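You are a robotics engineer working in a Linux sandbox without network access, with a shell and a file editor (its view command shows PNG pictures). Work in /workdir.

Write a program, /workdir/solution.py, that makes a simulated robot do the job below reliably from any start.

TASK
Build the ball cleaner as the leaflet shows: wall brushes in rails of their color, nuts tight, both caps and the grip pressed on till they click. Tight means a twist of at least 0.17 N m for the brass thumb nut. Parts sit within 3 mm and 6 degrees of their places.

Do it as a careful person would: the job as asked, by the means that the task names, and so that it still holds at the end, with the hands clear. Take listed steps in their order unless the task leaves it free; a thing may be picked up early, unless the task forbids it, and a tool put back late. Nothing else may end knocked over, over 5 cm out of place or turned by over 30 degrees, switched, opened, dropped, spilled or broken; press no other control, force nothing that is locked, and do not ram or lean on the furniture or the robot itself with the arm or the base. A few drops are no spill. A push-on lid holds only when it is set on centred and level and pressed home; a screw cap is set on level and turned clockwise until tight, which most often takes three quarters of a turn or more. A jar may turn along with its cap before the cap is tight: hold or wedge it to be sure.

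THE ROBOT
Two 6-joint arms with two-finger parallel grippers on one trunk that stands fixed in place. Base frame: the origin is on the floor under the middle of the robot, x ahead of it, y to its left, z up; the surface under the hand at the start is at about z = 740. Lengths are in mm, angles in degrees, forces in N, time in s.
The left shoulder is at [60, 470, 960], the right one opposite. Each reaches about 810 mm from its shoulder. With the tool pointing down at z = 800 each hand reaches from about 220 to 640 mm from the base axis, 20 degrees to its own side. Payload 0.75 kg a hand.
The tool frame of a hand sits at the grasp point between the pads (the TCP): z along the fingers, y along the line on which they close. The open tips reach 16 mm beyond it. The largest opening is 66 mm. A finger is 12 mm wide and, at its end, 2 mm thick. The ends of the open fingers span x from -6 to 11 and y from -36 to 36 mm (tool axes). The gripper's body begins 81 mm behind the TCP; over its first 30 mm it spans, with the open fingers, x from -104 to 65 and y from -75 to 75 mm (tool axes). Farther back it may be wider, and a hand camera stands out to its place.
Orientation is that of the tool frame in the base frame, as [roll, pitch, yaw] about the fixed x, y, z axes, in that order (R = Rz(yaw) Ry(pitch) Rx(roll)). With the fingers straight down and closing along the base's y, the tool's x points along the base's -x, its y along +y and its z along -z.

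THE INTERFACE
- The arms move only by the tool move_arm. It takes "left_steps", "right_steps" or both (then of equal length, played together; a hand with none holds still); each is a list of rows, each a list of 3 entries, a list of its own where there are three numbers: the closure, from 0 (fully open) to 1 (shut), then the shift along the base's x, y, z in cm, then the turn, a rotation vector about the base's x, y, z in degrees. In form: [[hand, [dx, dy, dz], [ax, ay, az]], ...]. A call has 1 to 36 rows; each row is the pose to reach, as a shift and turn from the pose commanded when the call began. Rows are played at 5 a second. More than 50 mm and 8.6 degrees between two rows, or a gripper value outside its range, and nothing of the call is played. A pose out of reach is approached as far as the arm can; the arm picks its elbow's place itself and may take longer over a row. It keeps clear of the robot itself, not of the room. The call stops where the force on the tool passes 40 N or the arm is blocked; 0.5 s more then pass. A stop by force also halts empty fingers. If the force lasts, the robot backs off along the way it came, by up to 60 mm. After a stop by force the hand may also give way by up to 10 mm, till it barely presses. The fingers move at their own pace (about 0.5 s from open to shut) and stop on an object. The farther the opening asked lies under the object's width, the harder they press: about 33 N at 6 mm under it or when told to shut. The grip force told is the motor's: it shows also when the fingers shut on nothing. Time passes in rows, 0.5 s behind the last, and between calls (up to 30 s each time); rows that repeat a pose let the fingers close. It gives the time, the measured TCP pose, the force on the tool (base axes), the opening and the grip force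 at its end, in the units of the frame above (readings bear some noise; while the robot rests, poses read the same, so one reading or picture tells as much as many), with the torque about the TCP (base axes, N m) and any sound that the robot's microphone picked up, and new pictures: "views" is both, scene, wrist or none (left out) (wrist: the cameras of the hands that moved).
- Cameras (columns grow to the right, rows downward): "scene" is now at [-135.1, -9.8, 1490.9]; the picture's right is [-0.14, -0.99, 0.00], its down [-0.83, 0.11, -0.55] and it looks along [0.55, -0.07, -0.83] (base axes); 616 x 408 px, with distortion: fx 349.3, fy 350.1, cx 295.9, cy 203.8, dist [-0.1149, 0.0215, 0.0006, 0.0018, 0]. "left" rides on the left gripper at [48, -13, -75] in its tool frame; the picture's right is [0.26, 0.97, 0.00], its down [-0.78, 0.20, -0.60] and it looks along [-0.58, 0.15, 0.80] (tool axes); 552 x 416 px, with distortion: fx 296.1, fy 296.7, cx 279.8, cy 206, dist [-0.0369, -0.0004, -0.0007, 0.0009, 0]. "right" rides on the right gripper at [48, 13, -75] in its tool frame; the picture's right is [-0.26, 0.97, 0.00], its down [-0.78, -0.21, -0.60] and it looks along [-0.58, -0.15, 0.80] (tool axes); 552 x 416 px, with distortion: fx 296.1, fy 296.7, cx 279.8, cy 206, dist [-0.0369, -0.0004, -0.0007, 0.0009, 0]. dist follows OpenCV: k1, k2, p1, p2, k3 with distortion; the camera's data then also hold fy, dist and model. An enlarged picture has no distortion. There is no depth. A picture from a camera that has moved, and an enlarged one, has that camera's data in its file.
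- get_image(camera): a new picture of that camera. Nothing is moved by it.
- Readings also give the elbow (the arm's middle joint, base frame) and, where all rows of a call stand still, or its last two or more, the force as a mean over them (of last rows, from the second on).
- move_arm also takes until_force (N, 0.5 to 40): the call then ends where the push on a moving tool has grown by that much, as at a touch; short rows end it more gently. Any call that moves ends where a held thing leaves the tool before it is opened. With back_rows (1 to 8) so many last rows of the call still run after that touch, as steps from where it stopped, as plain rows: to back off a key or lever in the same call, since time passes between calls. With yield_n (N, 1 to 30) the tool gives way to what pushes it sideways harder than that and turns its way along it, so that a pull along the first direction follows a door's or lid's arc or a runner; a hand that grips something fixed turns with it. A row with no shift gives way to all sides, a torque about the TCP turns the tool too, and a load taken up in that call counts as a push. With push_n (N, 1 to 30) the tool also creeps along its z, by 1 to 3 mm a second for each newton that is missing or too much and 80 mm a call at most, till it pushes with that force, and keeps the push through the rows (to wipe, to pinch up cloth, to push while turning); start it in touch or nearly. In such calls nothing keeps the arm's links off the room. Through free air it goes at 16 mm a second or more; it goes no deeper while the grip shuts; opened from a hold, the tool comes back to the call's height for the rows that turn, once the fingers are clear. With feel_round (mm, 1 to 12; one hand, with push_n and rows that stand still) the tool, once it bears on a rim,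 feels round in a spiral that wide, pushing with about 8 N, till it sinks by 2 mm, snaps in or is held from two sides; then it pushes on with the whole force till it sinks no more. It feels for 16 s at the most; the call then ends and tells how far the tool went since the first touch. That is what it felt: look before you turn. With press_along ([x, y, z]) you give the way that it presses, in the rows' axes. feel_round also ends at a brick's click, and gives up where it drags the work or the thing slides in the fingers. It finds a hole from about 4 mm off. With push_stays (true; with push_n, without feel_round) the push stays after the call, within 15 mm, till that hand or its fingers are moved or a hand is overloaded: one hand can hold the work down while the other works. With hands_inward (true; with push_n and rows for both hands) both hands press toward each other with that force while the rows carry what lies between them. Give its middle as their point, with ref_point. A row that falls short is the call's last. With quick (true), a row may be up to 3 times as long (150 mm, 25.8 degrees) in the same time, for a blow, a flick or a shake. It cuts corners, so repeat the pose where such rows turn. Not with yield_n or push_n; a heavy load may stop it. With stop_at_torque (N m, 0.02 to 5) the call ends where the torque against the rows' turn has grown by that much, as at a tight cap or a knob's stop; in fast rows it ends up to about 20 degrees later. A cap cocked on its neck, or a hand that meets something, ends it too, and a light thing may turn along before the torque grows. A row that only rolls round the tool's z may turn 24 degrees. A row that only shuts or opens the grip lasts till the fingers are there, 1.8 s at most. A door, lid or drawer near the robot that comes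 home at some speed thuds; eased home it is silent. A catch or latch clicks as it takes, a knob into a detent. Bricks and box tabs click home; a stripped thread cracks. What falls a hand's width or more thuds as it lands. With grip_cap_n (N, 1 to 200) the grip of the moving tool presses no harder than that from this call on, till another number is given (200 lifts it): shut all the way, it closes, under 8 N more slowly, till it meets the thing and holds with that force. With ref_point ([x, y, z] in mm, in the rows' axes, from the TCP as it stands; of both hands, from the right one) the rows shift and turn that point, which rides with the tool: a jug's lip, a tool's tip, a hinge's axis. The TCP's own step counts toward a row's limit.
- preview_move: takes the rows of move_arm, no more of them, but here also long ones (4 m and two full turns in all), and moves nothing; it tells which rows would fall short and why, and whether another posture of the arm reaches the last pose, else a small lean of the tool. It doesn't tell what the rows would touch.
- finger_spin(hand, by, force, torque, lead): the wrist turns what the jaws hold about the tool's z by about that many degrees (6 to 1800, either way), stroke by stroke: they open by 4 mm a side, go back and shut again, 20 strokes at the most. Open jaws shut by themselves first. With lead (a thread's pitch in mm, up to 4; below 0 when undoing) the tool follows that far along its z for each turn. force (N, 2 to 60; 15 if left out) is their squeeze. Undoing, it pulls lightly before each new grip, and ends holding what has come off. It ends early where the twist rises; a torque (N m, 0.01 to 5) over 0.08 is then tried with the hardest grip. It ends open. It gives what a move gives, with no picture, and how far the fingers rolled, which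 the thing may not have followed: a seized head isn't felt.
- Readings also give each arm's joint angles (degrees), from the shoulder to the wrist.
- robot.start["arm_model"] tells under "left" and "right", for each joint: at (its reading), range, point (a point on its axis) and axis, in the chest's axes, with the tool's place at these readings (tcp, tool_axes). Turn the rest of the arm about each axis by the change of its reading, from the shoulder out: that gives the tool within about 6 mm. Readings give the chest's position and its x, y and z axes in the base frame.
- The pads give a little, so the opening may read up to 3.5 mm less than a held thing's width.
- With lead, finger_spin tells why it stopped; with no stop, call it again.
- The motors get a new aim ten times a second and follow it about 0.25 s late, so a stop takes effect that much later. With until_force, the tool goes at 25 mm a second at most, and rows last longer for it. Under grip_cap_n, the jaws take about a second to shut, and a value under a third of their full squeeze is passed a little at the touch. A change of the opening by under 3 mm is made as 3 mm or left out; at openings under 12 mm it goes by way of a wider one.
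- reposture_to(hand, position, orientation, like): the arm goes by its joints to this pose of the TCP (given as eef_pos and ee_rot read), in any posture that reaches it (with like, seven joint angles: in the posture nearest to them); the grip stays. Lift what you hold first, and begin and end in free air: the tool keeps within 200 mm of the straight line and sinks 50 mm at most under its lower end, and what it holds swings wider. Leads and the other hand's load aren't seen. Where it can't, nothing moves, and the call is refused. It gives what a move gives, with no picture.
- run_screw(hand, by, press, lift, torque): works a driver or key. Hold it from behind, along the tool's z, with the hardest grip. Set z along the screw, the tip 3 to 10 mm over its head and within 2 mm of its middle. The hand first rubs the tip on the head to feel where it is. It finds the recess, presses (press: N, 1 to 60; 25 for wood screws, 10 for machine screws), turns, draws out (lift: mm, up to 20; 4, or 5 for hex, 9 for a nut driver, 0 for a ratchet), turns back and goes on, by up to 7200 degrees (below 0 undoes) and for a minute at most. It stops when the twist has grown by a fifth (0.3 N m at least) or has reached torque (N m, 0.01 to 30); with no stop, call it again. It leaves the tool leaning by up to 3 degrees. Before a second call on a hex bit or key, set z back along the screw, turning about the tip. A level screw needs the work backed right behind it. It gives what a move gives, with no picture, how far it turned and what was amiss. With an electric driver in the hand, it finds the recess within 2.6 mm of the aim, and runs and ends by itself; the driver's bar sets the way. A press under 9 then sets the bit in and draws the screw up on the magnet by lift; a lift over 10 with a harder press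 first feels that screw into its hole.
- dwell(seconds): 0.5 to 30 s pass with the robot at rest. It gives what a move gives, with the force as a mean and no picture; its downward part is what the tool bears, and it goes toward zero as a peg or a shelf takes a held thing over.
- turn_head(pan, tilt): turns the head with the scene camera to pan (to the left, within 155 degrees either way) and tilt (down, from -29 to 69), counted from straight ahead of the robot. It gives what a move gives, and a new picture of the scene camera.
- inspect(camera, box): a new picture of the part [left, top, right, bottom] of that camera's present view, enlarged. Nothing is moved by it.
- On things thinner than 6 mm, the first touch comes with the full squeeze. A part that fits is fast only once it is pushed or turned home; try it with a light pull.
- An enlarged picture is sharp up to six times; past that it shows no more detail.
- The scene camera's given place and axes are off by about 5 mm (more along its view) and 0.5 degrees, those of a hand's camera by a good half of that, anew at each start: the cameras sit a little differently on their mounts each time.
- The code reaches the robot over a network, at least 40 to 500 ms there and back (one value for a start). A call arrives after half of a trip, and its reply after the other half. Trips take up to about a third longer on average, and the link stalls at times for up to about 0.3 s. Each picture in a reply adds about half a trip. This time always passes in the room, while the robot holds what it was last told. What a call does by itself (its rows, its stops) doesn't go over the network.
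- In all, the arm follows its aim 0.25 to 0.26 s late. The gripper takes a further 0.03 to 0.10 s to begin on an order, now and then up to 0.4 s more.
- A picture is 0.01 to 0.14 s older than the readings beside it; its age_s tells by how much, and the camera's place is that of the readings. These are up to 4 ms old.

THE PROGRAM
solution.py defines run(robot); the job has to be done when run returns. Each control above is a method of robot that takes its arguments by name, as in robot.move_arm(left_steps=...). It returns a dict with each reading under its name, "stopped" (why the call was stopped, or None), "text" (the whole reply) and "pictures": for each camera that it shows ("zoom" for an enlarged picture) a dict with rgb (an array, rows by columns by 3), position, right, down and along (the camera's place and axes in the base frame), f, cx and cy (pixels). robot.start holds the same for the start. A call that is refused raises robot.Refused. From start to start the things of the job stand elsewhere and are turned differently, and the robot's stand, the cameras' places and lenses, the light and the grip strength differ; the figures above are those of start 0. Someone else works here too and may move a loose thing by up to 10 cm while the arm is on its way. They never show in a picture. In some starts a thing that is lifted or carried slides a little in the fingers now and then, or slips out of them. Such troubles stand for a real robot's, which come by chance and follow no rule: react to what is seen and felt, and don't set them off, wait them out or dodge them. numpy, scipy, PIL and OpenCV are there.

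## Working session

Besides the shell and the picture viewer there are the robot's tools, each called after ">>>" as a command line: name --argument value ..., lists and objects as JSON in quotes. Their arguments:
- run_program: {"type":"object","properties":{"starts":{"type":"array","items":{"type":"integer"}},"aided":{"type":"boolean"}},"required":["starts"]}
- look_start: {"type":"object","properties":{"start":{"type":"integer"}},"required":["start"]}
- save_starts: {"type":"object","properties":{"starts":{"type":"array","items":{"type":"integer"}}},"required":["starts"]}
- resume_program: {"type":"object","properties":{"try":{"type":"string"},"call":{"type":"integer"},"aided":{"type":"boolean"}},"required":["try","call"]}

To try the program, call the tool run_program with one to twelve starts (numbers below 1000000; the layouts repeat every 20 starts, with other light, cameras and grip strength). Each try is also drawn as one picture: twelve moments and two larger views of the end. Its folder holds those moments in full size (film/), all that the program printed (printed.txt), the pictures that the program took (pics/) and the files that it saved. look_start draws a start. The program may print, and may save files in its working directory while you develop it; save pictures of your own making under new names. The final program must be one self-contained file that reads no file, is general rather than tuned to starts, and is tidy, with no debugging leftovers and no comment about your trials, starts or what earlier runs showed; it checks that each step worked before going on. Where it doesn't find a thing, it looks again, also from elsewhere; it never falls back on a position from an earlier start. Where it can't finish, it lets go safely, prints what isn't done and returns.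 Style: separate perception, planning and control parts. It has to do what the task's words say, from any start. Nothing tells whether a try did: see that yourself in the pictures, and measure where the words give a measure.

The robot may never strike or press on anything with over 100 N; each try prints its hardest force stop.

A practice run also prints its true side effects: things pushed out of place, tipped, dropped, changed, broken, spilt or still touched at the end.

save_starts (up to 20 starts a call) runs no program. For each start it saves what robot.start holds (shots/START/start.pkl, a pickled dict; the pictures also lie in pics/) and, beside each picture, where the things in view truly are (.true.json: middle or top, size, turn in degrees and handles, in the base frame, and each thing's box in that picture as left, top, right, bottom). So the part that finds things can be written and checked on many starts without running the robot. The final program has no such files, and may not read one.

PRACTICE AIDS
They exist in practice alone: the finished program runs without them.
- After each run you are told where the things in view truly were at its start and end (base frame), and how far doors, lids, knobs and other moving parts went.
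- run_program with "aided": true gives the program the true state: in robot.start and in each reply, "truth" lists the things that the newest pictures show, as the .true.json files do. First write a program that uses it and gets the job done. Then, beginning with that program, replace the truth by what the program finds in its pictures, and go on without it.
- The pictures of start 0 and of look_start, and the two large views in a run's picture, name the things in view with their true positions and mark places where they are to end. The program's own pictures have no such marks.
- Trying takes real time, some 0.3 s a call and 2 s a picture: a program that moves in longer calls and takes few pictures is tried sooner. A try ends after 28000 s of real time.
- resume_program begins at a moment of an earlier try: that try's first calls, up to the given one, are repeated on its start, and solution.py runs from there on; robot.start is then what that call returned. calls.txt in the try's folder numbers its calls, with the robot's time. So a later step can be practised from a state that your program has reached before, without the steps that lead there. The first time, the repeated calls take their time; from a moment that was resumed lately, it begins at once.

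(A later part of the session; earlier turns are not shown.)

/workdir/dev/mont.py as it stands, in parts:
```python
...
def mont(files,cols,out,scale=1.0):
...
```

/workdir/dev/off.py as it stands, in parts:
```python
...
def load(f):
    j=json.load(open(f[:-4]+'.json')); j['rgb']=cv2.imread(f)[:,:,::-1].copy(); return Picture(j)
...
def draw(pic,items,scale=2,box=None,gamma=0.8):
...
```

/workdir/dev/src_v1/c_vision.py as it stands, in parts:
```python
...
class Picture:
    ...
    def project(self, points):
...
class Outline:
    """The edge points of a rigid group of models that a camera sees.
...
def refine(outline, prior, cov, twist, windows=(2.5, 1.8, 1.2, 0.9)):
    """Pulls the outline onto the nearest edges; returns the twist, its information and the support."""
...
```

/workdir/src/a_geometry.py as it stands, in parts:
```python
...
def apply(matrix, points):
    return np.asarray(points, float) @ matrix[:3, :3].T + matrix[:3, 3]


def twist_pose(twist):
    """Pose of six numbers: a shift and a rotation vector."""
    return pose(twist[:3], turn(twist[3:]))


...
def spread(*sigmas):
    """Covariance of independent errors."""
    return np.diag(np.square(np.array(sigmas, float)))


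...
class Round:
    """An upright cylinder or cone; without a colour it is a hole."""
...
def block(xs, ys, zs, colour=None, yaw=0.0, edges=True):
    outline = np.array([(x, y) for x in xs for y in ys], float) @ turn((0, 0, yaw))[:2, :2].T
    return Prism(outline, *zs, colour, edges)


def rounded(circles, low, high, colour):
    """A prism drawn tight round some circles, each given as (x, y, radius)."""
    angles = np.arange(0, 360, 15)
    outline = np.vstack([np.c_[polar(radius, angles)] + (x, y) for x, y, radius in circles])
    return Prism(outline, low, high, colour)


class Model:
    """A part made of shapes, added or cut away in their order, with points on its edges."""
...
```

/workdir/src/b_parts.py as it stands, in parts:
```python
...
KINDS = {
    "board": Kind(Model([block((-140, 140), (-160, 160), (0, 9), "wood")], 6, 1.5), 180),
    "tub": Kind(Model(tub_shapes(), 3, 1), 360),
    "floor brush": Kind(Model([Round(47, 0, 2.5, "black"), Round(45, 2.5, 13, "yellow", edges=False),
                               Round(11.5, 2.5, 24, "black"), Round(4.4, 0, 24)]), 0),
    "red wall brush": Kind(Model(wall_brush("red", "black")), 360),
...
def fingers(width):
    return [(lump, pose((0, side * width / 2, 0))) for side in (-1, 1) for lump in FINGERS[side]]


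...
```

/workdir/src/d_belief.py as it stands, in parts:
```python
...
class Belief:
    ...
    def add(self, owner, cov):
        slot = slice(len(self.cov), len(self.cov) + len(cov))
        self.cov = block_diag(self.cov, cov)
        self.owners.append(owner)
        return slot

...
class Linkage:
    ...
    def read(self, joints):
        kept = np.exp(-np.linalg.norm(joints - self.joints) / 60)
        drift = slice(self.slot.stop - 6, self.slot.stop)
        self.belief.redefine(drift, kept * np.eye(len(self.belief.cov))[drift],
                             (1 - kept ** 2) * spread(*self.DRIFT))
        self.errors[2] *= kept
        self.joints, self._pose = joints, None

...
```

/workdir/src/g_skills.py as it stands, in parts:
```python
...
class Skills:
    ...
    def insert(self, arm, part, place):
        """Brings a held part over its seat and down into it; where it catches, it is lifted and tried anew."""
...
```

View /tmp/m.png

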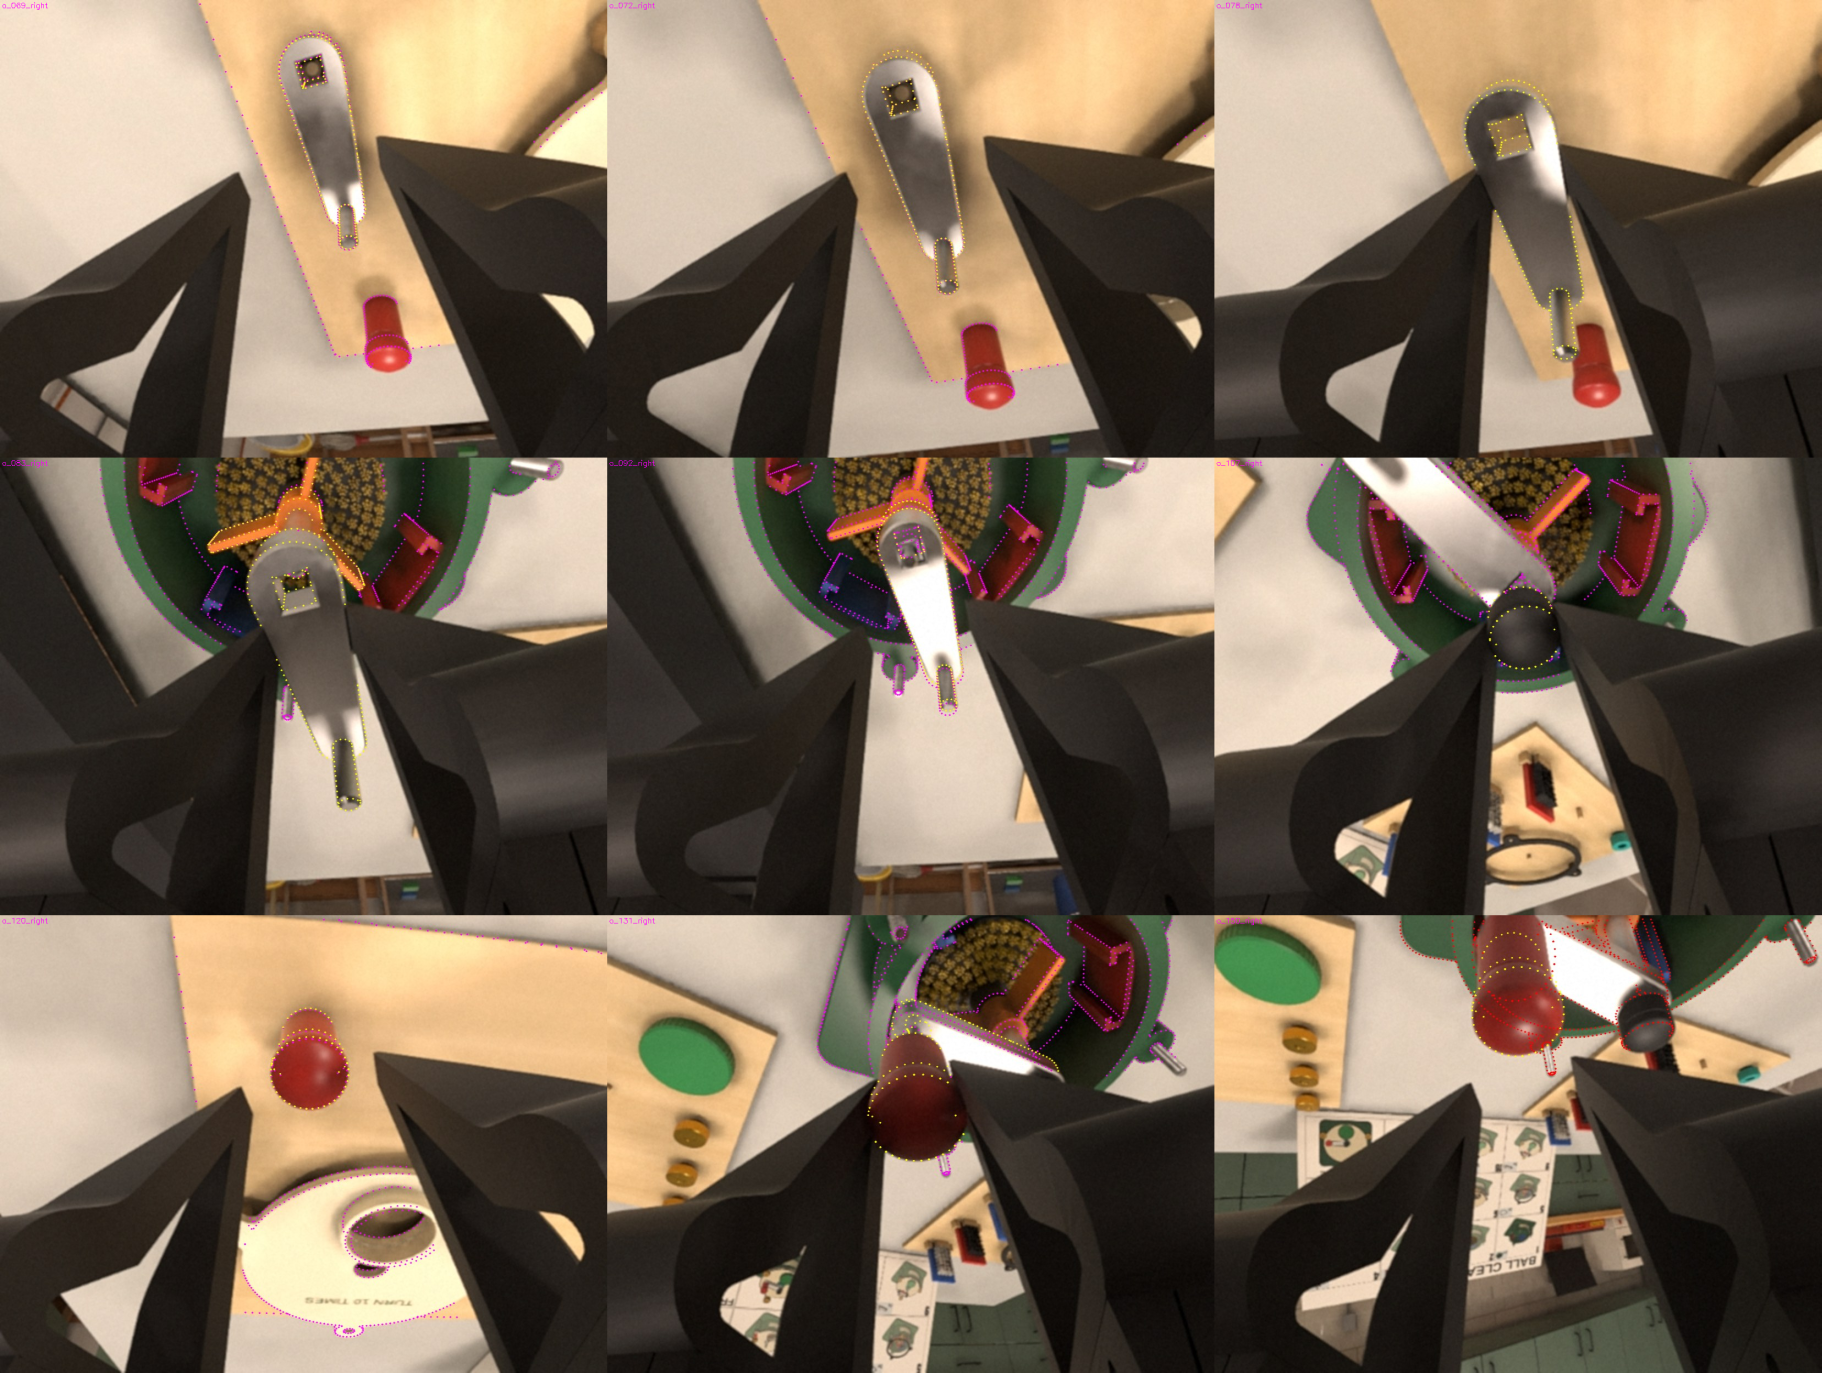

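```bash
cd /workdir && grep -h "heard" runs/010_start*/say.txt | cut -c1-420; cat dev/s6.py; cat dev/m9.py; for s in 0 5; do sed -n '/TAKE port cap/,/CHECKPOINT port cap/p' runs/010_start$s/say.txt | grep -v "stops so far" | cut -c1-170 | tail -28; done
```

```text
[111 184.7]    >> move_arm None || heard: snap
[110 164.4]    >> move_arm None || heard: snap
[112 167.3]    >> move_arm stopped in row 4 (right hand): the force on the tool passed its limit at 40 N (the readings are from after the stop); the commanded pose is now the measured one || heard: pop | stops so far: 1, the hardest at 40 N | stopped in row 4 (right hand): the force on the tool passed its limit at 40 N (the readings are from after the stop); the commanded pose is now the measured one
import pickle,sys,numpy as np,glob
exec(''.join(open(f).read() for f in sorted(glob.glob('src/*.py'))))
np.set_printoptions(precision=2,suppress=True,linewidth=200,sign=' ',floatmode='fixed')
X=[];Y=[]
for run in sorted(glob.glob('runs/009*')+glob.glob('runs/010*')):
  D=pickle.load(open(f'{run}/log.pkl','rb'))
  st={**pickle.load(open('shots/0/start.pkl','rb')),**D['start']}
  for side in('left','right'):
    arm=Arm(side,st,Belief()); cmd=None;age=0
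    for e in D['log']:
        r=e['reply']
        if 'left_eef_pos' not in r: continue
        arm.read(r); rows=e['args'].get(side+'_steps')
        if not rows: continue
        if r['stopped'] or 'out of reach' in r['text'] or len(e['args'])>1: cmd=None; continue
        if cmd is not None: _,sh,ro=rows[-1]; cmd=pose(cmd[:3,3]+10*np.array(sh),turn(ro)@cmd[:3,:3])
        big=abs(arm.force[2])>12 or (np.linalg.norm(arm.force)>12 and np.abs(rows[-1][1]).max()>10 and arm.width<10 and arm.reading[2,3]<830)
        if big and cmd is not None:
            d=arm.chain.solve(cmd,arm.joints)+arm.SAG*arm.chain.levers(arm.joints)-arm.joints
            tool,p,ax=arm.chain.links(arm.joints)
            tau=-(np.cross(ax,tool[:3,3]-p)@arm.force/1000+ax@arm.torque)
            print(run[5:],e['n'],side[0],'F',arm.force.round(0),'d',d,'tau',tau); X.append(d);Y.append(tau)
        elif not big: cmd=arm.chain.links(arm.joints+arm.slack()-arm.SAG*arm.chain.levers(arm.joints))[0]
X=np.array(X);Y=np.array(Y); print((X*Y).sum(0)/(X*X).sum(0))
exec(open('dev/base.py').read())
np.set_printoptions(precision=2,suppress=True,linewidth=170)
st=pickle.load(open('shots/0/start.pkl','rb')); K=Kin(st['arm_model']['left'],np.array([0,0,960.]))
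log=pickle.load(open('runs/005_start0/log.pkl','rb'))[1:]
pc=np.array([330,60,900.]); Rc=rpy(st['left_ee_rot']); seq=[np.zeros(3)]*4+[np.eye(3)[a]*d for a in range(3) for d in [1.5]*6+[-1.5]*8]
DQ=[];TAU=[]
for r,v in zip(log,seq):
    pc=pc+v; q,_=K.ik(np.array(r['left_eef_pos']),rpy(r['left_ee_rot']),q6(r,'left')); qc,_=K.ik(pc,Rc,q)
    p,R,J=K.fk(q,True); tau=np.degrees(J[:3]).T@np.array(r['left_force'])/1000+J[3:].T@np.array(r['left_torque'])
    DQ.append(q-qc); TAU.append(tau)
DQ=np.array(DQ);TAU=np.array(TAU); print(q-q6(r,'left'))
for i in range(6):
    a=np.polyfit(DQ[:,i],TAU[:,i],1); print(i,'K Nm/deg',a,'dq range',DQ[:,i].min().round(2),DQ[:,i].max().round(2),'tau',TAU[:,i].min().round(2),TAU[:,i].max().round(2),'res',np.std(TAU[:,i]-np.polyval(a,DQ[:,i])).round(2))
log=pickle.load(open('runs/006_start1/log.pkl','rb')); st=pickle.load(open('shots/1/start.pkl','rb')); K=Kin(st['arm_model']['left'],np.array([0,0,960.]))
for r,x in((log[4],393),(log[5],273)):
    q,_=K.ik(np.array(r['left_eef_pos']),rpy(r['left_ee_rot']),q6(r,'left')); pc=[x,30,805]; qc,_=K.ik(np.array(pc),lean('left',pc),q)
    p,R,J=K.fk(q,True); tau=np.degrees(J[:3]).T@np.array(r['left_force'])/1000+J[3:].T@np.array(r['left_torque']); print(q-qc,tau,q-q6(r,'left'))
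print(log[5]['text'][-700:])
print('----')
log=pickle.load(open('runs/005_start0/log.pkl','rb'))[1:]
F=np.array([r['left_force']+r['left_torque'] for r in log]); A=np.c_[DQ[:,[0,1,2,4]],np.ones(len(DQ))]
B=np.linalg.lstsq(A,F,rcond=None)[0]; print(B, (F-A@B).std(0))
st=pickle.load(open('shots/0/start.pkl','rb')); K=Kin(st['arm_model']['left'],np.array([0,0,960.]))
p,R,J=K.fk(q6(log[5],'left'),True); J[:3]=np.degrees(J[:3])/1000
print(np.linalg.inv(J.T).T); print(np.linalg.pinv(J[:3].T).T)
[101 169.3]   in hand [ 0.1  0.5 -1.4 -4.3  5.6  0.9]
[102 173.1] move r by [-193.2  136.3   89. ] off [1.1 1.5 2.2] Fz 2.2 w 56.4
[103 173.1]   fit right tub+ share 0.60 n 115 twist [ 3.7 -0.1 -1.1 -0.1 -0.   0.5] 0.1s 
[103 173.1]   fit right port cap share 0.78 n 45 twist [ 0.4 -0.2  1.3  4.9 -5.  -0.2] 0.0s 
[103 173.1]   fit right lid share 0.68 n 173 twist [-0.  -0.2 -0.2  0.2 -0.1 -0.1] 0.1s 
[104 175.5] move r by [  1.8  -3.3 -19.7] off [-0.9  0.3  0.2] Fz -1.7 w 56.4
[105 175.5]   fit right tub+ share 0.67 n 98 twist [-0.1 -1.2 -0.9 -0.4  0.   0.1] 0.1s 
[105 175.5]   fit right port cap share 0.72 n 45 twist [ 0.1 -0.1  0.  -0.1 -0.1  0.5] 0.0s 
[105 175.5]   fit right lid share 0.71 n 161 twist [ 0.1  0.1 -0.  -0.  -0.   0. ] 0.1s 
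[106 177.5] move r by [ 0.5 -0.6 -5. ] off [1.1 0.4 1. ] Fz 2.1 w 56.4
[107 178.8] move r by [-1.1 -0.4 -0.9] off [ 0.4 -1.3 -0.5] Fz 2.8 w 56.4
[108 180.0] move r by [-0.4  1.4  0.5] off [-0.8  1.2 -0.8] Fz -0.3 w 56.4
[108 180.0]   before lower [ 0.  -1.6 13.2 -0.4  0.1  0. ] aside [0 0]
[109 181.7] move r by [  0.8  -1.2 -10. ] off [-0.3 -1.1  1.3] Fz 3.4 w 56.4 C
[110 182.9] move r by [ 0.3  1.1 -1.5] off [-0.1 -1.   1.4] Fz 2.8 w 56.4 C
[110 182.9]   LOWERED port cap [ 0.6  0.9  4.4  0.1  0.1 -0. ] F [-3.6 -6.8  2.8]
[111 184.7]    >> move_arm None || heard: snap
[111 184.7]   press [ 0.9 -0.3 -2.2  0.1 -0.1  0.2] F [ 2.7  3.1 25.3] T [-0.07  0.11  0.  ] w 56.6
[112 186.6]   press [ 1.5 -0.7  3.7  0.   0.3 -0.2] F [ 1.  -1.3 35.5] T [ 0.16 -0.26  0.11] w 55.3
[113 187.9]   press [ 1.2 -0.   4.2 -0.   0.3 -0.3] F [1.  4.1 0.6] T [-0.14 -0.28 -0.06] w 55.3
[114 189.7]   press [ 1.2 -0.6  4.1  0.3  0.3 -0.4] F [-0.2 -0.6  1.7] T [0.14 0.3  0.13] w 55.3
[115 191.3] grip right 66.0 -> 65.9 0.0 [ 0.  -1.  -0.5]
[116 192.9] move r by [ 0.  0. 29.] off [ 1.3 -0.4 -0.8] Fz -3.7 w 65.9
[117 192.9]   fit right tub+ share 0.58 n 134 twist [ 0.1 -0.8  0.1 -0.   0.   0.1] 0.1s 
[117 192.9]   fit right port cap share 0.66 n 47 twist [0.  0.1 3.1 0.8 0.9 0. ] 0.0s 
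[117 192.9]   RELEASED port cap [-0.   0.1  2.9  0.8  0.8 -0. ]
[117 192.9]    TRUTH port cap [-45.9   0.1  93. ] 17.0 {'size': [58.0, 58.0, 13.0], 'tilt': 0, 'foot_top_z': [832.0, 845.0]}
[117 192.9] CHECKPOINT port cap call 117
[87 123.3] move r by [-0. -0. 28.] off [-0.8 -0.4 -2.7] Fz -3.9 w 56.5
[88 123.3]   fit right port cap share 0.66 n 45 twist [ 0.3  0.2  0.4 -0.3  0.3  0. ] 0.1s 
[88 123.3]   in hand [ 0.1  0.1  0.1 -0.3  0.3  0.2]
[89 126.7] move r by [-213.1  143.    89.8] off [-0.2  2.3  1.1] Fz -1.1 w 56.5
[90 126.7]   fit right tub+ share 0.51 n 110 twist [-1.9 -1.6  1.4 -0.4  0.7  0.3] 0.1s 
[90 126.7]   fit right port cap share 0.55 n 40 twist [-0.3  0.  -0.9 -3.3  4.5  0.3] 0.0s 
[90 126.7]   fit right lid share 0.59 n 190 twist [-0.2  0.  -0.  -0.2 -0.5 -0.1] 0.1s 
[91 128.2] move r by [ -0.   -1.6 -15.1] off [-1.  -1.8 -0.1] Fz 0.6 w 56.5
[92 129.2] move r by [ 1.2  1.9 -0.3] off [ 0.6  0.5 -0.2] Fz -0.3 w 56.5
[93 129.2]   fit right tub+ share 0.63 n 102 twist [-1.1  0.2  0.3  0.4  0.2  0.7] 0.1s 
[93 129.2]   fit right port cap share 0.74 n 45 twist [ 0.3 -0.   0.9  3.4 -4.8 -0.2] 0.0s 
[93 129.2]   fit right lid share 0.61 n 176 twist [-0.1 -0.3  0.   0.3 -0.2 -0.2] 0.1s 
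[94 130.7] move r by [-1.9 -3.  -4.1] off [ 1.3  1.1 -0.1] Fz -1.5 w 56.5
[95 131.7] move r by [-1.  -1.  -0.2] off [ 0.6 -0.6  0.5] Fz -1.6 w 56.5
[96 132.7] move r by [-0.6  0.6 -0.5] off [-1.1 -0.9 -0.1] Fz -0.5 w 56.5
[96 132.7]   before lower [ 1.5  0.3 13.9 -0.  -0.3 -0.1] aside [0 0]
[97 134.1] move r by [  1.1   1.  -10. ] off [0.9 2.2 3.8] Fz 4.5 w 56.5 C
[97 134.1]   LOWERED port cap [-2.1 -1.5  7.7 -0.1  0.5  0.6] F [ 0.9 -0.2  4.5]
[98 135.6]   press [-1.9 -0.2 -4.7  0.5 -0.6 -0.7] F [ 0.7  4.4 27.9] T [-0.09 -0.02  0.16] w 56.3
[99 137.2]   press [ 0.7  0.4  3.7  0.7  0.1 -0.9] F [1.  2.3 2.7] T [-0.04 -0.01  0.01] w 55.0
[100 138.6]   press [ 0.3  0.2  2.5  0.7  0.1 -0.8] F [-1.4 -5.7 -2.8] T [ 0.05 -0.02 -0.02] w 55.0
[101 140.0] grip right 66.0 -> 66.0 0.0 [-1.6 -3.8 -1. ]
[102 141.4] move r by [-0. -0. 29.] off [1.6 1.9 2.8] Fz -2.5 w 66.0
[103 141.4]   fit right tub+ share 0.62 n 139 twist [-0.2 -0.6  0.4  0.1  0.2  0.3] 0.1s 
[103 141.4]   fit right port cap share 0.62 n 33 twist [ 0.7  0.7  4.6 -2.3  3.9  0. ] 0.0s 
[103 141.4]   RELEASED port cap [ 0.5  0.6  4.3 -2.2  3.8 -0. ]
[103 141.4]    TRUTH port cap [-45.5   0.4  94. ] 15.0 {'size': [58.0, 58.0, 13.0], 'tilt': 0, 'foot_top_z': [833.0, 846.0]}
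[103 141.4] CHECKPOINT port cap call 103
```

```bash
cd /workdir && python3 - <<'E'
import pickle,glob
for run in sorted(glob.glob('runs/010_start*')):
    D=pickle.load(open(run+'/log.pkl','rb'))
    for e in D['log']:
        t=e['reply']['text']
        if 'heard' in t or 'sound' in t: print(run,e['n'],[l for l in t.splitlines() if 'heard' in l],{k:v for k,v in e['reply'].items() if k in('heard','sound','sounds')})
print(list(D['log'][0]['reply']))
D=pickle.load(open('runs/010_start5/log.pkl','rb'))
for e in D['log'][96:100]: print(e['n'],e['reply']['text'][-420:]); print()
E
cat runs/010_start5/printed.txt; grep TRUTH runs/010_start5/say.txt | cut -c1-200; grep TRUTH runs/010_start0/say.txt | cut -c1-200
```

```text
runs/010_start0 111 ['heard: snap'] {'heard': 'snap'}
runs/010_start2 110 ['heard: snap'] {'heard': 'snap'}
runs/010_start2 112 ['heard: pop'] {'heard': 'pop'}
['stopped', 'text', 'time', 'left_eef_pos', 'left_ee_rot', 'left_force', 'left_torque', 'left_grip_width', 'left_gripper_force', 'left_joint angles', 'left_elbow', 'right_eef_pos', 'right_ee_rot', 'right_force', 'right_torque', 'right_grip_width', 'right_gripper_force', 'right_joint angles', 'right_elbow', "left joints allow a turn about the tool's z of", "right joints allow a turn about the tool's z of", 'chest position', 'chest axes', 'head pan, tilt', 'truth', 'pictures']
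97 .4, -1.0, -111.5]
right_force: [0.9, -0.2, 4.5]
right_torque: [-0.16, 0.03, 0.04]
right_grip_width: 56.5
right_gripper_force: 33.1
right_joint angles: [62.9, 33.2, 0.0, 79.8, 6.9, 68.9, -8.2]
right_elbow: [158.0, -280.1, 1179.0]
right joints allow a turn about the tool's z of: [180.0, -160.0]
chest position: [0.1, -0.1, 959.9]
chest axes: [[1.0, 0.0, 0.0], [0.0, 1.0, 0.0], [0.0, 0.0, 1.0]]
head pan, tilt: [0.0, 46.0]

98  -111.5]
right_force: [0.7, 4.4, 27.9]
right_torque: [-0.09, -0.02, 0.16]
right_grip_width: 56.3
right_gripper_force: 32.5
right_joint angles: [63.0, 33.2, 0.0, 80.3, 6.7, 68.1, -8.1]
right_elbow: [157.0, -279.1, 1178.1]
right joints allow a turn about the tool's z of: [180.0, -160.0]
chest position: [-0.1, -0.1, 959.9]
chest axes: [[1.0, 0.0, 0.0003], [0.0, 1.0, 0.0], [-0.0003, 0.0, 1.0]]
head pan, tilt: [0.0, 46.0]

99 elbow: [158.0, -277.1, 1175.8]
right joints allow a turn about the tool's z of: [180.0, -160.0]
chest position: [0.1, -0.1, 959.9]
chest axes: [[1.0, 0.0, 0.0], [0.0, 1.0, 0.0], [0.0, 0.0, 1.0]]
head pan, tilt: [0.0, 46.0]
stops so far: 1, the hardest at 40 N
stopped in row 5 (right hand): the force on the tool passed its limit at 40 N (the readings are from after the stop); the commanded pose is now the measured one

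100 .7, -2.8]
right_torque: [0.05, -0.02, -0.02]
right_grip_width: 55.0
right_gripper_force: 32.9
right_joint angles: [63.1, 33.9, 0.0, 80.7, 6.4, 67.8, -8.0]
right_elbow: [158.0, -277.1, 1175.8]
right joints allow a turn about the tool's z of: [180.0, -160.0]
chest position: [0.1, -0.1, 959.9]
chest axes: [[1.0, 0.0, 0.0], [0.0, 1.0, 0.0], [0.0, 0.0, 1.0]]
head pan, tilt: [0.0, 46.0]
stops so far: 1, the hardest at 40 N

no click from the port cap
[21 45.2]    TRUTH tub [305.  -20.3 739.5] 9.0 {'size': [190.0, 194.0, 103.0], 'tilt': 0, 'foot_top_z': [740.0, 843.0]}
[50 79.6]    TRUTH seal ring [-0.9 -0.1 78. ] 0.0 {'size': [188.0, 178.0, 5.0], 'tilt': 0, 'foot_top_z': [818.0, 823.0]}
[79 112.8]    TRUTH lid [ 0.1 -0.3 83. ] 0.0 {'size': [188.0, 178.0, 17.0], 'tilt': 0, 'foot_top_z': [823.0, 840.0]}
[103 141.4]    TRUTH port cap [-45.5   0.4  94. ] 15.0 {'size': [58.0, 58.0, 13.0], 'tilt': 0, 'foot_top_z': [833.0, 846.0]}
[125 169.4]    TRUTH seal ring [-0.9 -0.1 78. ] 0.0 {'size': [188.0, 178.0, 5.0], 'tilt': 0, 'foot_top_z': [818.0, 823.0]}
[125 169.4]    TRUTH lid [ 0.1 -0.1 83. ] -1.0 {'size': [188.0, 178.0, 17.0], 'tilt': 0, 'foot_top_z': [823.0, 840.0]}
[125 169.4]    TRUTH port cap [-45.5   0.4  94. ] 15.0 {'size': [58.0, 58.0, 13.0], 'tilt': 0, 'foot_top_z': [833.0, 846.0]}
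[20 50.2]    TRUTH tub [326.  -24.4 739.5] 11.0 {'size': [190.0, 194.0, 103.0], 'tilt': 0, 'foot_top_z': [740.0, 843.0]}
[45 88.5]    TRUTH seal ring [ 0.  -0.5 78. ] 0.0 {'size': [188.0, 178.0, 5.0], 'tilt': 0, 'foot_top_z': [818.0, 823.0]}
[70 125.3]    TRUTH lid [ 0.2  0.4 83. ] 0.0 {'size': [188.0, 178.0, 17.0], 'tilt': 0, 'foot_top_z': [823.0, 840.0]}
[117 192.9]    TRUTH port cap [-45.9   0.1  93. ] 17.0 {'size': [58.0, 58.0, 13.0], 'tilt': 0, 'foot_top_z': [832.0, 845.0]}
[119 198.7]    TRUTH seal ring [ 0.  -0.5 78. ] 0.0 {'size': [188.0, 178.0, 5.0], 'tilt': 0, 'foot_top_z': [818.0, 823.0]}
[119 198.7]    TRUTH lid [ 0.2  0.4 83. ] 0.0 {'size': [188.0, 178.0, 17.0], 'tilt': 0, 'foot_top_z': [823.0, 840.0]}
[119 198.7]    TRUTH port cap [-45.9   0.1  93. ] 17.0 {'size': [58.0, 58.0, 13.0], 'tilt': 0, 'foot_top_z': [832.0, 845.0]}
```

```bash
cd /workdir && cat > dev/d1.py <<'E'
exec(open('dev/off.py').read())
import importlib.util
sys.path.insert(0,'dev'); from mont import mont
def views(name,runs='runs/010_start*',cams=('left','right')):
    out=[]
    for run in sorted(glob.glob(runs)):
        D=pickle.load(open(run+'/log.pkl','rb'))
        for f in D['fits']:
            if f['name']==name and f['cam'] in cams and f['share']>0.45:
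                p=f"{run}/pics/{f['n']:03d}_{f['cam']}.png"
                if os.path.exists(p): out.append((p,f))
    return out
def cropped(p,f,model,T=None,size=330,mark=True):
    pic=load(p); T=f['pose'] if T is None else T
    px=pic.project(apply(T,model.points)); c=(px.min(0)+px.max(0))/2; h=int(np.ptp(px,axis=0).max()/2+12)
    x0,y0=np.clip((c-h).astype(int),0,np.maximum(pic.size-2*h,0)); 
    im=draw(pic,[([(model,np.eye(4))],T,(),(0,255,255))] if mark else [],size/(2*h),(x0,y0,x0+2*h,y0+2*h),0.65)
    return im[:size,:size]
if __name__=='__main__' and len(sys.argv)>1:
    ims=[]
    for name in sys.argv[1:]:
        V=views(name); print(name,len(V))
        for p,f in [V[i] for i in np.linspace(0,len(V)-1,5).astype(int)]: ims.append(cropped(p,f,KINDS[name].model))
    mont(ims,5,'/tmp/m.png')
E
python3 dev/d1.py grip "shaft cap" "port cap" nut; python3 -c "
import json
for s in (1,2,3):
  for t in json.load(open(f'shots/{s}/pics/000_scene.true.json')):
    if 'grip' in t['name']: print(t)
"
```

```text
grip 1
shaft cap 2
port cap 1
nut 6Traceback (most recent call last):
  File "<string>", line 5, in <module>
    if 'grip' in t['name']: print(t)
                 ~^^^^^^^^
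TypeError: string indices must be integers, not 'str'
```

View /tmp/m.png

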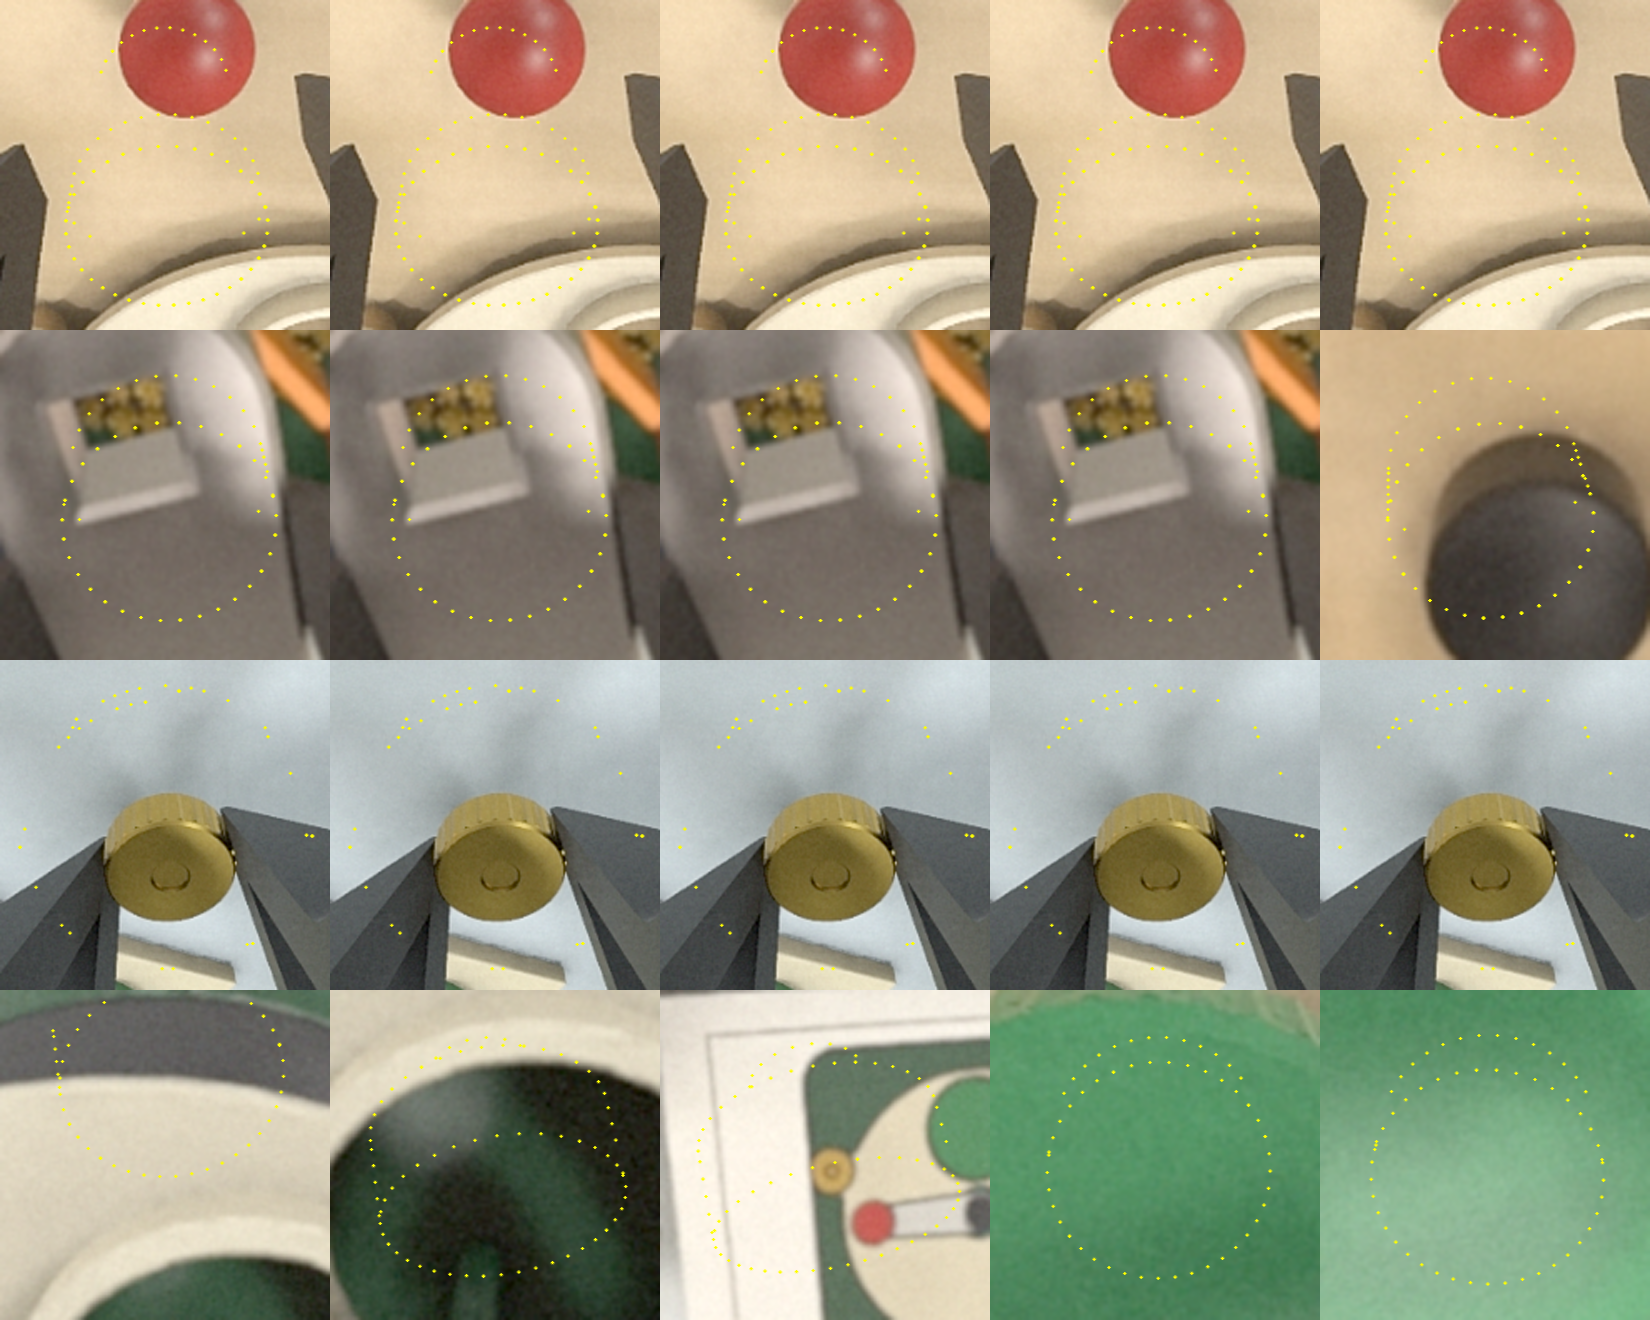

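```bash
cd /workdir && ls runs/010_start2/pics/*.png | xargs -n1 basename | tr '\n' ' '; echo; python3 - <<'E'
import pickle
D=pickle.load(open('/workdir/runs/010_start2/log.pkl','rb'))
print([(e['n'],list(e['reply']['pictures'])) for e in D['log'] if e['reply'].get('pictures')])
E
head -12 runs/010_start2/calls.txt | cut -c1-150
```

```text
000_left.png 000_right.png 000_scene.png 002_scene.png 003_zoom.png 004_zoom.png 005_zoom.png 009_left.png 011_left.png 023_left.png 026_left.png 029_left.png 036_left.png 039_left.png 042_left.png 056_left.png 058_left.png 061_left.png 065_left.png 068_left.png 071_left.png 080_left.png 084_right.png 087_right.png 094_right.png 097_right.png 100_right.png 110_right.png 114_right.png 116_right.png 123_right.png 125_right.png 127_right.png 138_right.png 140_right.png 142_right.png 149_right.png 151_right.png 155_right.png 163_right.png 176_right.png 178_zoom.png 
[(2, ['scene']), (3, ['zoom']), (4, ['zoom']), (5, ['zoom']), (7, ['left']), (9, ['left']), (19, ['left']), (21, ['left']), (24, ['left']), (30, ['left']), (32, ['left']), (35, ['left']), (46, ['left']), (48, ['left']), (50, ['left']), (54, ['left']), (56, ['left']), (59, ['left']), (66, ['left']), (69, ['right']), (72, ['right']), (78, ['right']), (80, ['right']), (83, ['right']), (92, ['right']), (95, ['right']), (97, ['right']), (103, ['right']), (105, ['right']), (107, ['right']), (116, ['right']), (118, ['right']), (120, ['right']), (126, ['right']), (128, ['right']), (131, ['right']), (139, ['right']), (150, ['right']), (152, ['zoom'])]
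1 3.8 s move_arm
2 5.0 s turn_head
3 8.4 s inspect
4 8.7 s inspect
5 16.4 s inspect
6 27.2 s move_arm
7 27.3 s get_image
8 29.0 s move_arm
9 29.1 s get_image
10 30.7 s move_arm
11 32.1 s move_arm
12 36.1 s move_arm
```

```bash
cd /workdir && python3 - <<'E'
import re
s=open('dev/d1.py').read()
s=s.replace("""        for f in D['fits']:
""","""        files=[p for p in sorted(glob.glob(run+'/pics/*.png')) if '/000_' not in p]
        byn=dict(zip([e['n'] for e in D['log'] if e['reply'].get('pictures')],files))
        for f in D['fits']:
""").replace("""p=f"{run}/pics/{f['n']:03d}_{f['cam']}.png\"""","p=byn.get(f['n'],'none')")
open('dev/d1.py','w').write(s)
E
python3 dev/d1.py grip "shaft cap" "port cap" nut; python3 -c "
import json
for s in (1,2,3):
  d=json.load(open(f'shots/{s}/pics/000_scene.true.json'))
  for t in d['things']:
    if 'grip' in t['name']: print(t)
"
```

```text
grip 13
shaft cap 6
port cap 12
nut 20
```

View /tmp/m.png

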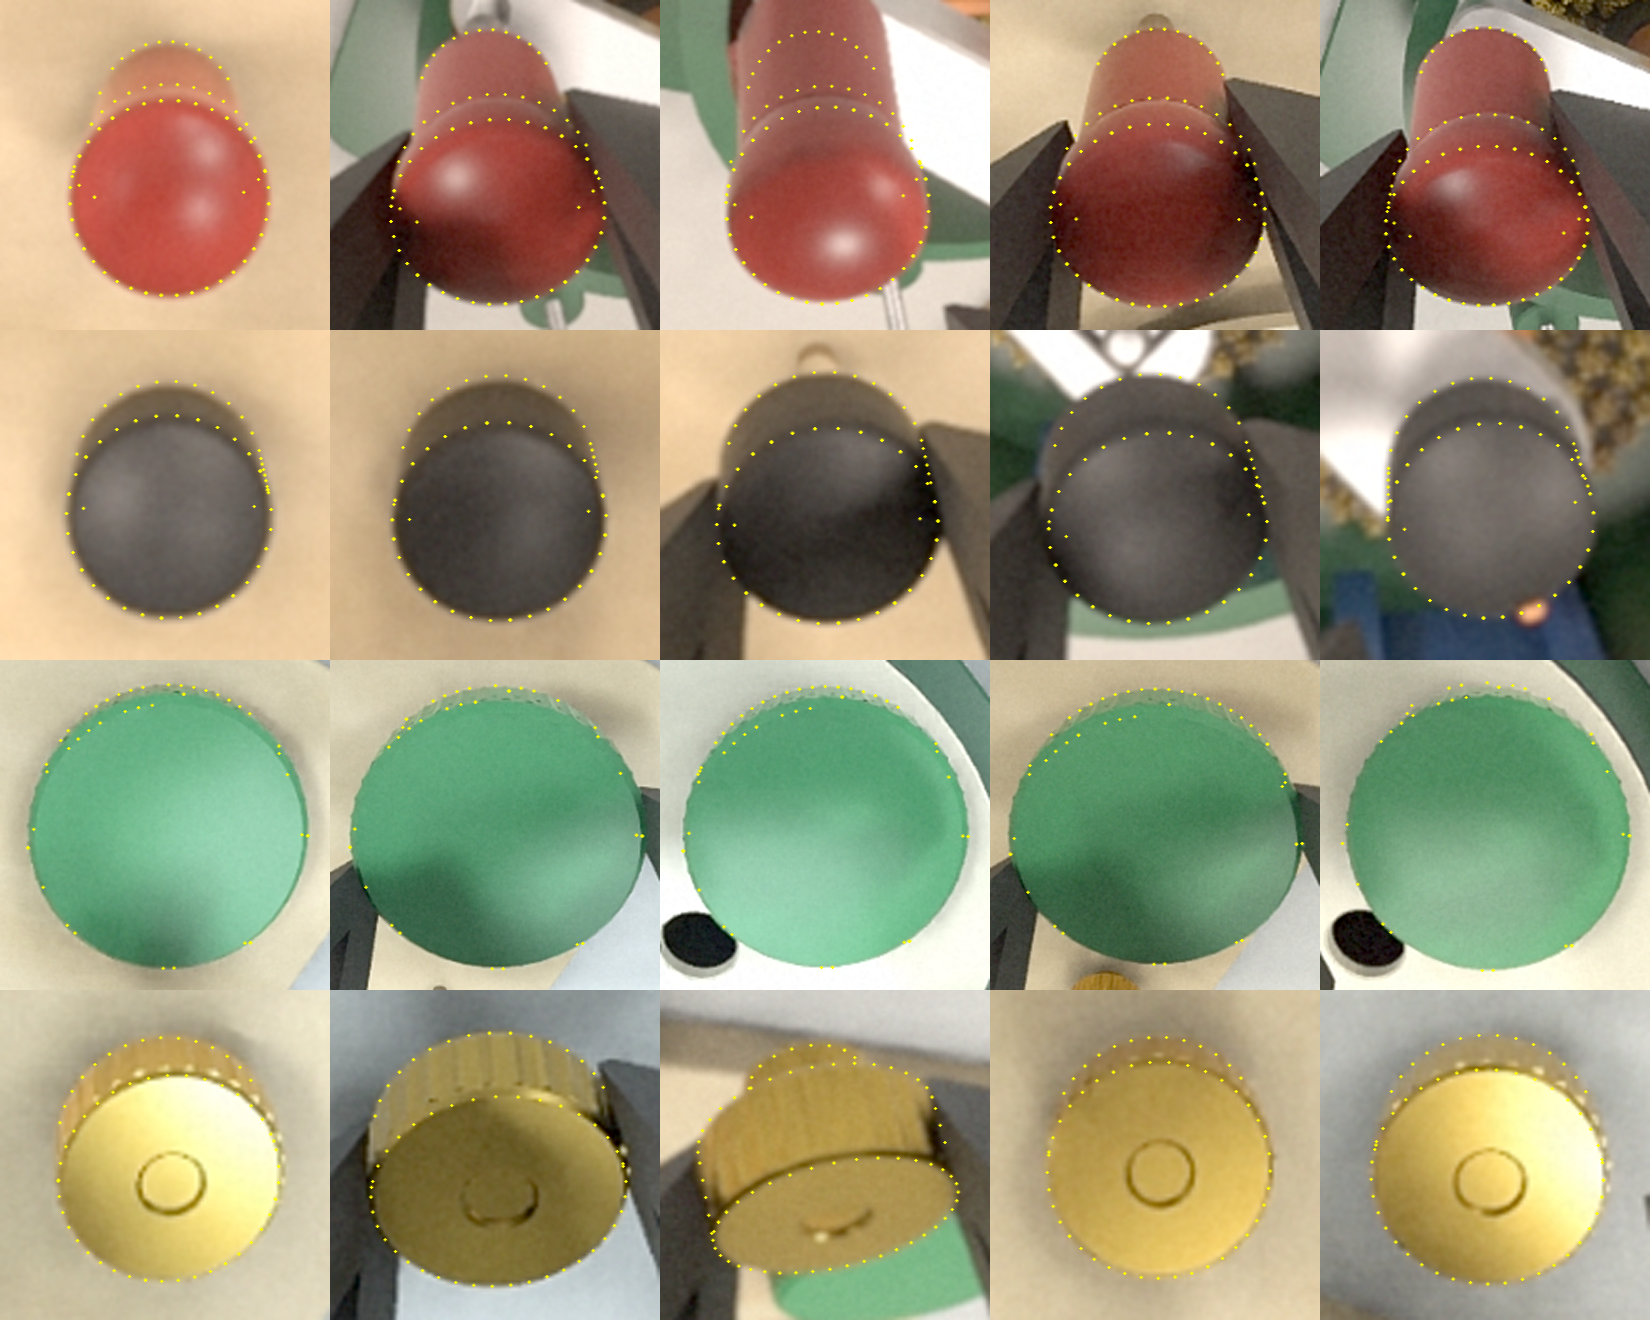

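```bash
cd /workdir && python3 - <<'E'
import pickle
D=pickle.load(open('/workdir/runs/010_start2/log.pkl','rb'))
seen=set()
for e in D['log']:
    for t in e['reply'].get('truth') or []:
        if t['name'] not in seen: seen.add(t['name']); print(t['name'],t['size'],t['centre'],t['foot_top_z'])
E
cat > dev/d2.py <<'E'
exec(open('dev/d1.py').read().split("if __name__")[0])
def tune(name,make,dims,fixed=(),n=14,rounds=((1.0,2),(0.5,2),(0.25,1)),pick=None,sig=(1.5,1.5,1.5,1.5,1.5,1)):
    V=views(name,'runs/01[0-9]_start*'); V=[v for v in V if pick is None or pick(v)]
    V=[V[i] for i in np.unique(np.linspace(0,len(V)-1,n).astype(int))]
    data=[]
    for p,f in V:
        pic=load(p); side=f['cam']
        fing=[x for x in pickle.load(open(os.path.dirname(os.path.dirname(p))+'/log.pkl','rb'))['fits'] if x['name']=='fingers' and x['cam']==side][0]['pose']
        data.append([pic,f['pose'],[(l,fing@at) for l,at in fingers(f['width'][side])]])
    cov=spread(*sig)
    def score(d,keep=False):
        m=make(**d); tot=[]
        for e in data:
            pic,T,bl=e; o=Outline(pic,[(m,np.eye(4))],T,bl,400)
            tw,_,sh=refine(o,T,cov,np.zeros(6),(2.5,1.5,1.0,0.8)); tot.append(sh)
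            if keep: e[1]=T@twist_pose(tw)
        return np.mean(tot)
    best=score(dims,True); print(name,len(data),'start',round(best,3))
    for st,k in rounds:
        for _ in range(k):
            for key in dims:
                if key in fixed: continue
                for s in(st,-st):
                    gain=False
                    while True:
                        d={**dims,key:dims[key]+s}; v=score(d)
                        if v>best+0.001: dims,best,gain=d,v,True; best=score(dims,True)
                        else: break
                    if gain: break
    print(name,round(best,3),dims); m=make(**dims)
    idx=np.linspace(0,len(V)-1,5).astype(int)
    return [cropped(V[i][0],V[i][1],m,data[i][1]) for i in idx]
E
cat > dev/d3.py <<'E'
exec(open('dev/d2.py').read())
ims=[]
ims+=tune('crank',lambda R,r,h,sq,p,L,H:Model([rounded([(0,0,R),(0,-L,r)],0,h,'steel'),block((-sq,sq),(-sq,sq),(0,h)),Round(p,h,H,'steel',(0,-L))],2),dict(R=12,r=9,h=10,sq=4.5,p=3.5,L=62,H=36),('R','L','H'),sig=(3,3,3,3,3,1))
ims+=tune('grip',lambda r0,r1,h0,R,h1:Model([Round(r0,0,h0,'red',top_radius=r1),Round(R,h0,h1,'red')],2),dict(r0=11,r1=11,h0=30,R=12,h1=38),('R',),sig=(3,3,3,3,3,1))
ims+=tune('shaft cap',lambda r,R,h:Model([Round(r,0,h,'black',top_radius=R)],2),dict(r=10.5,R=10.5,h=14),('r',),sig=(3,3,3,3,3,1))
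ims+=tune('port cap',lambda R,h:Model([Round(29,0,h,'green',top_radius=R)],2.5),dict(R=29,h=12),sig=(3,3,3,3,3,1))
mont(ims,5,'/tmp/m.png')
E
time python3 dev/d3.py
```

```text
ball cleaner tub [190.0, 194.0, 103.0] [500.0, -2.0, 791.0] [740.0, 843.0]
round floor brush [94.0, 94.0, 24.0] [589.0, 373.0, 761.0] [749.0, 773.0]
red wall brush [40.0, 16.0, 60.0] [448.0, 192.0, 779.0] [749.0, 809.0]
blue wall brush [40.0, 16.0, 60.0] [518.0, 194.0, 779.0] [749.0, 809.0]
paddle rotor [78.0, 68.0, 88.0] [459.0, 299.0, 793.0] [749.0, 837.0]
seal ring [188.0, 178.0, 5.0] [599.0, 373.0, 763.0] [761.0, 766.0]
teal bushing [30.0, 30.0, 19.0] [455.0, 412.0, 758.0] [749.0, 768.0]
ball cleaner lid [188.0, 178.0, 17.0] [615.0, -342.0, 769.0] [761.0, 778.0]
crank arm [83.0, 24.0, 36.0] [465.0, -275.0, 767.0] [749.0, 785.0]
brass thumb nut [25.0, 25.0, 17.0] [675.0, -155.0, 757.0] [749.0, 766.0]
green port cap [58.0, 58.0, 13.0] [472.0, -168.0, 755.0] [749.0, 762.0]
black shaft cap [21.0, 21.0, 16.0] [530.0, -218.0, 757.0] [749.0, 764.0]
crank 14 start 0.582
crank 0.615 {'R': 12, 'r': 9, 'h': 10, 'sq': 4.5, 'p': 4.0, 'L': 62, 'H': 36}
grip 13 start 0.677
grip 0.806 {'r0': 11.25, 'r1': 12.0, 'h0': 30, 'R': 12, 'h1': 38}
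shaft cap 6 start 0.805
shaft cap 0.824 {'r': 10.5, 'R': 10.5, 'h': 11.0}
port cap 12 start 0.784
port cap 0.799 {'R': 29, 'h': 11.0}
real	0m7.178s
user	0m7.216s
sys	0m0.100s
```

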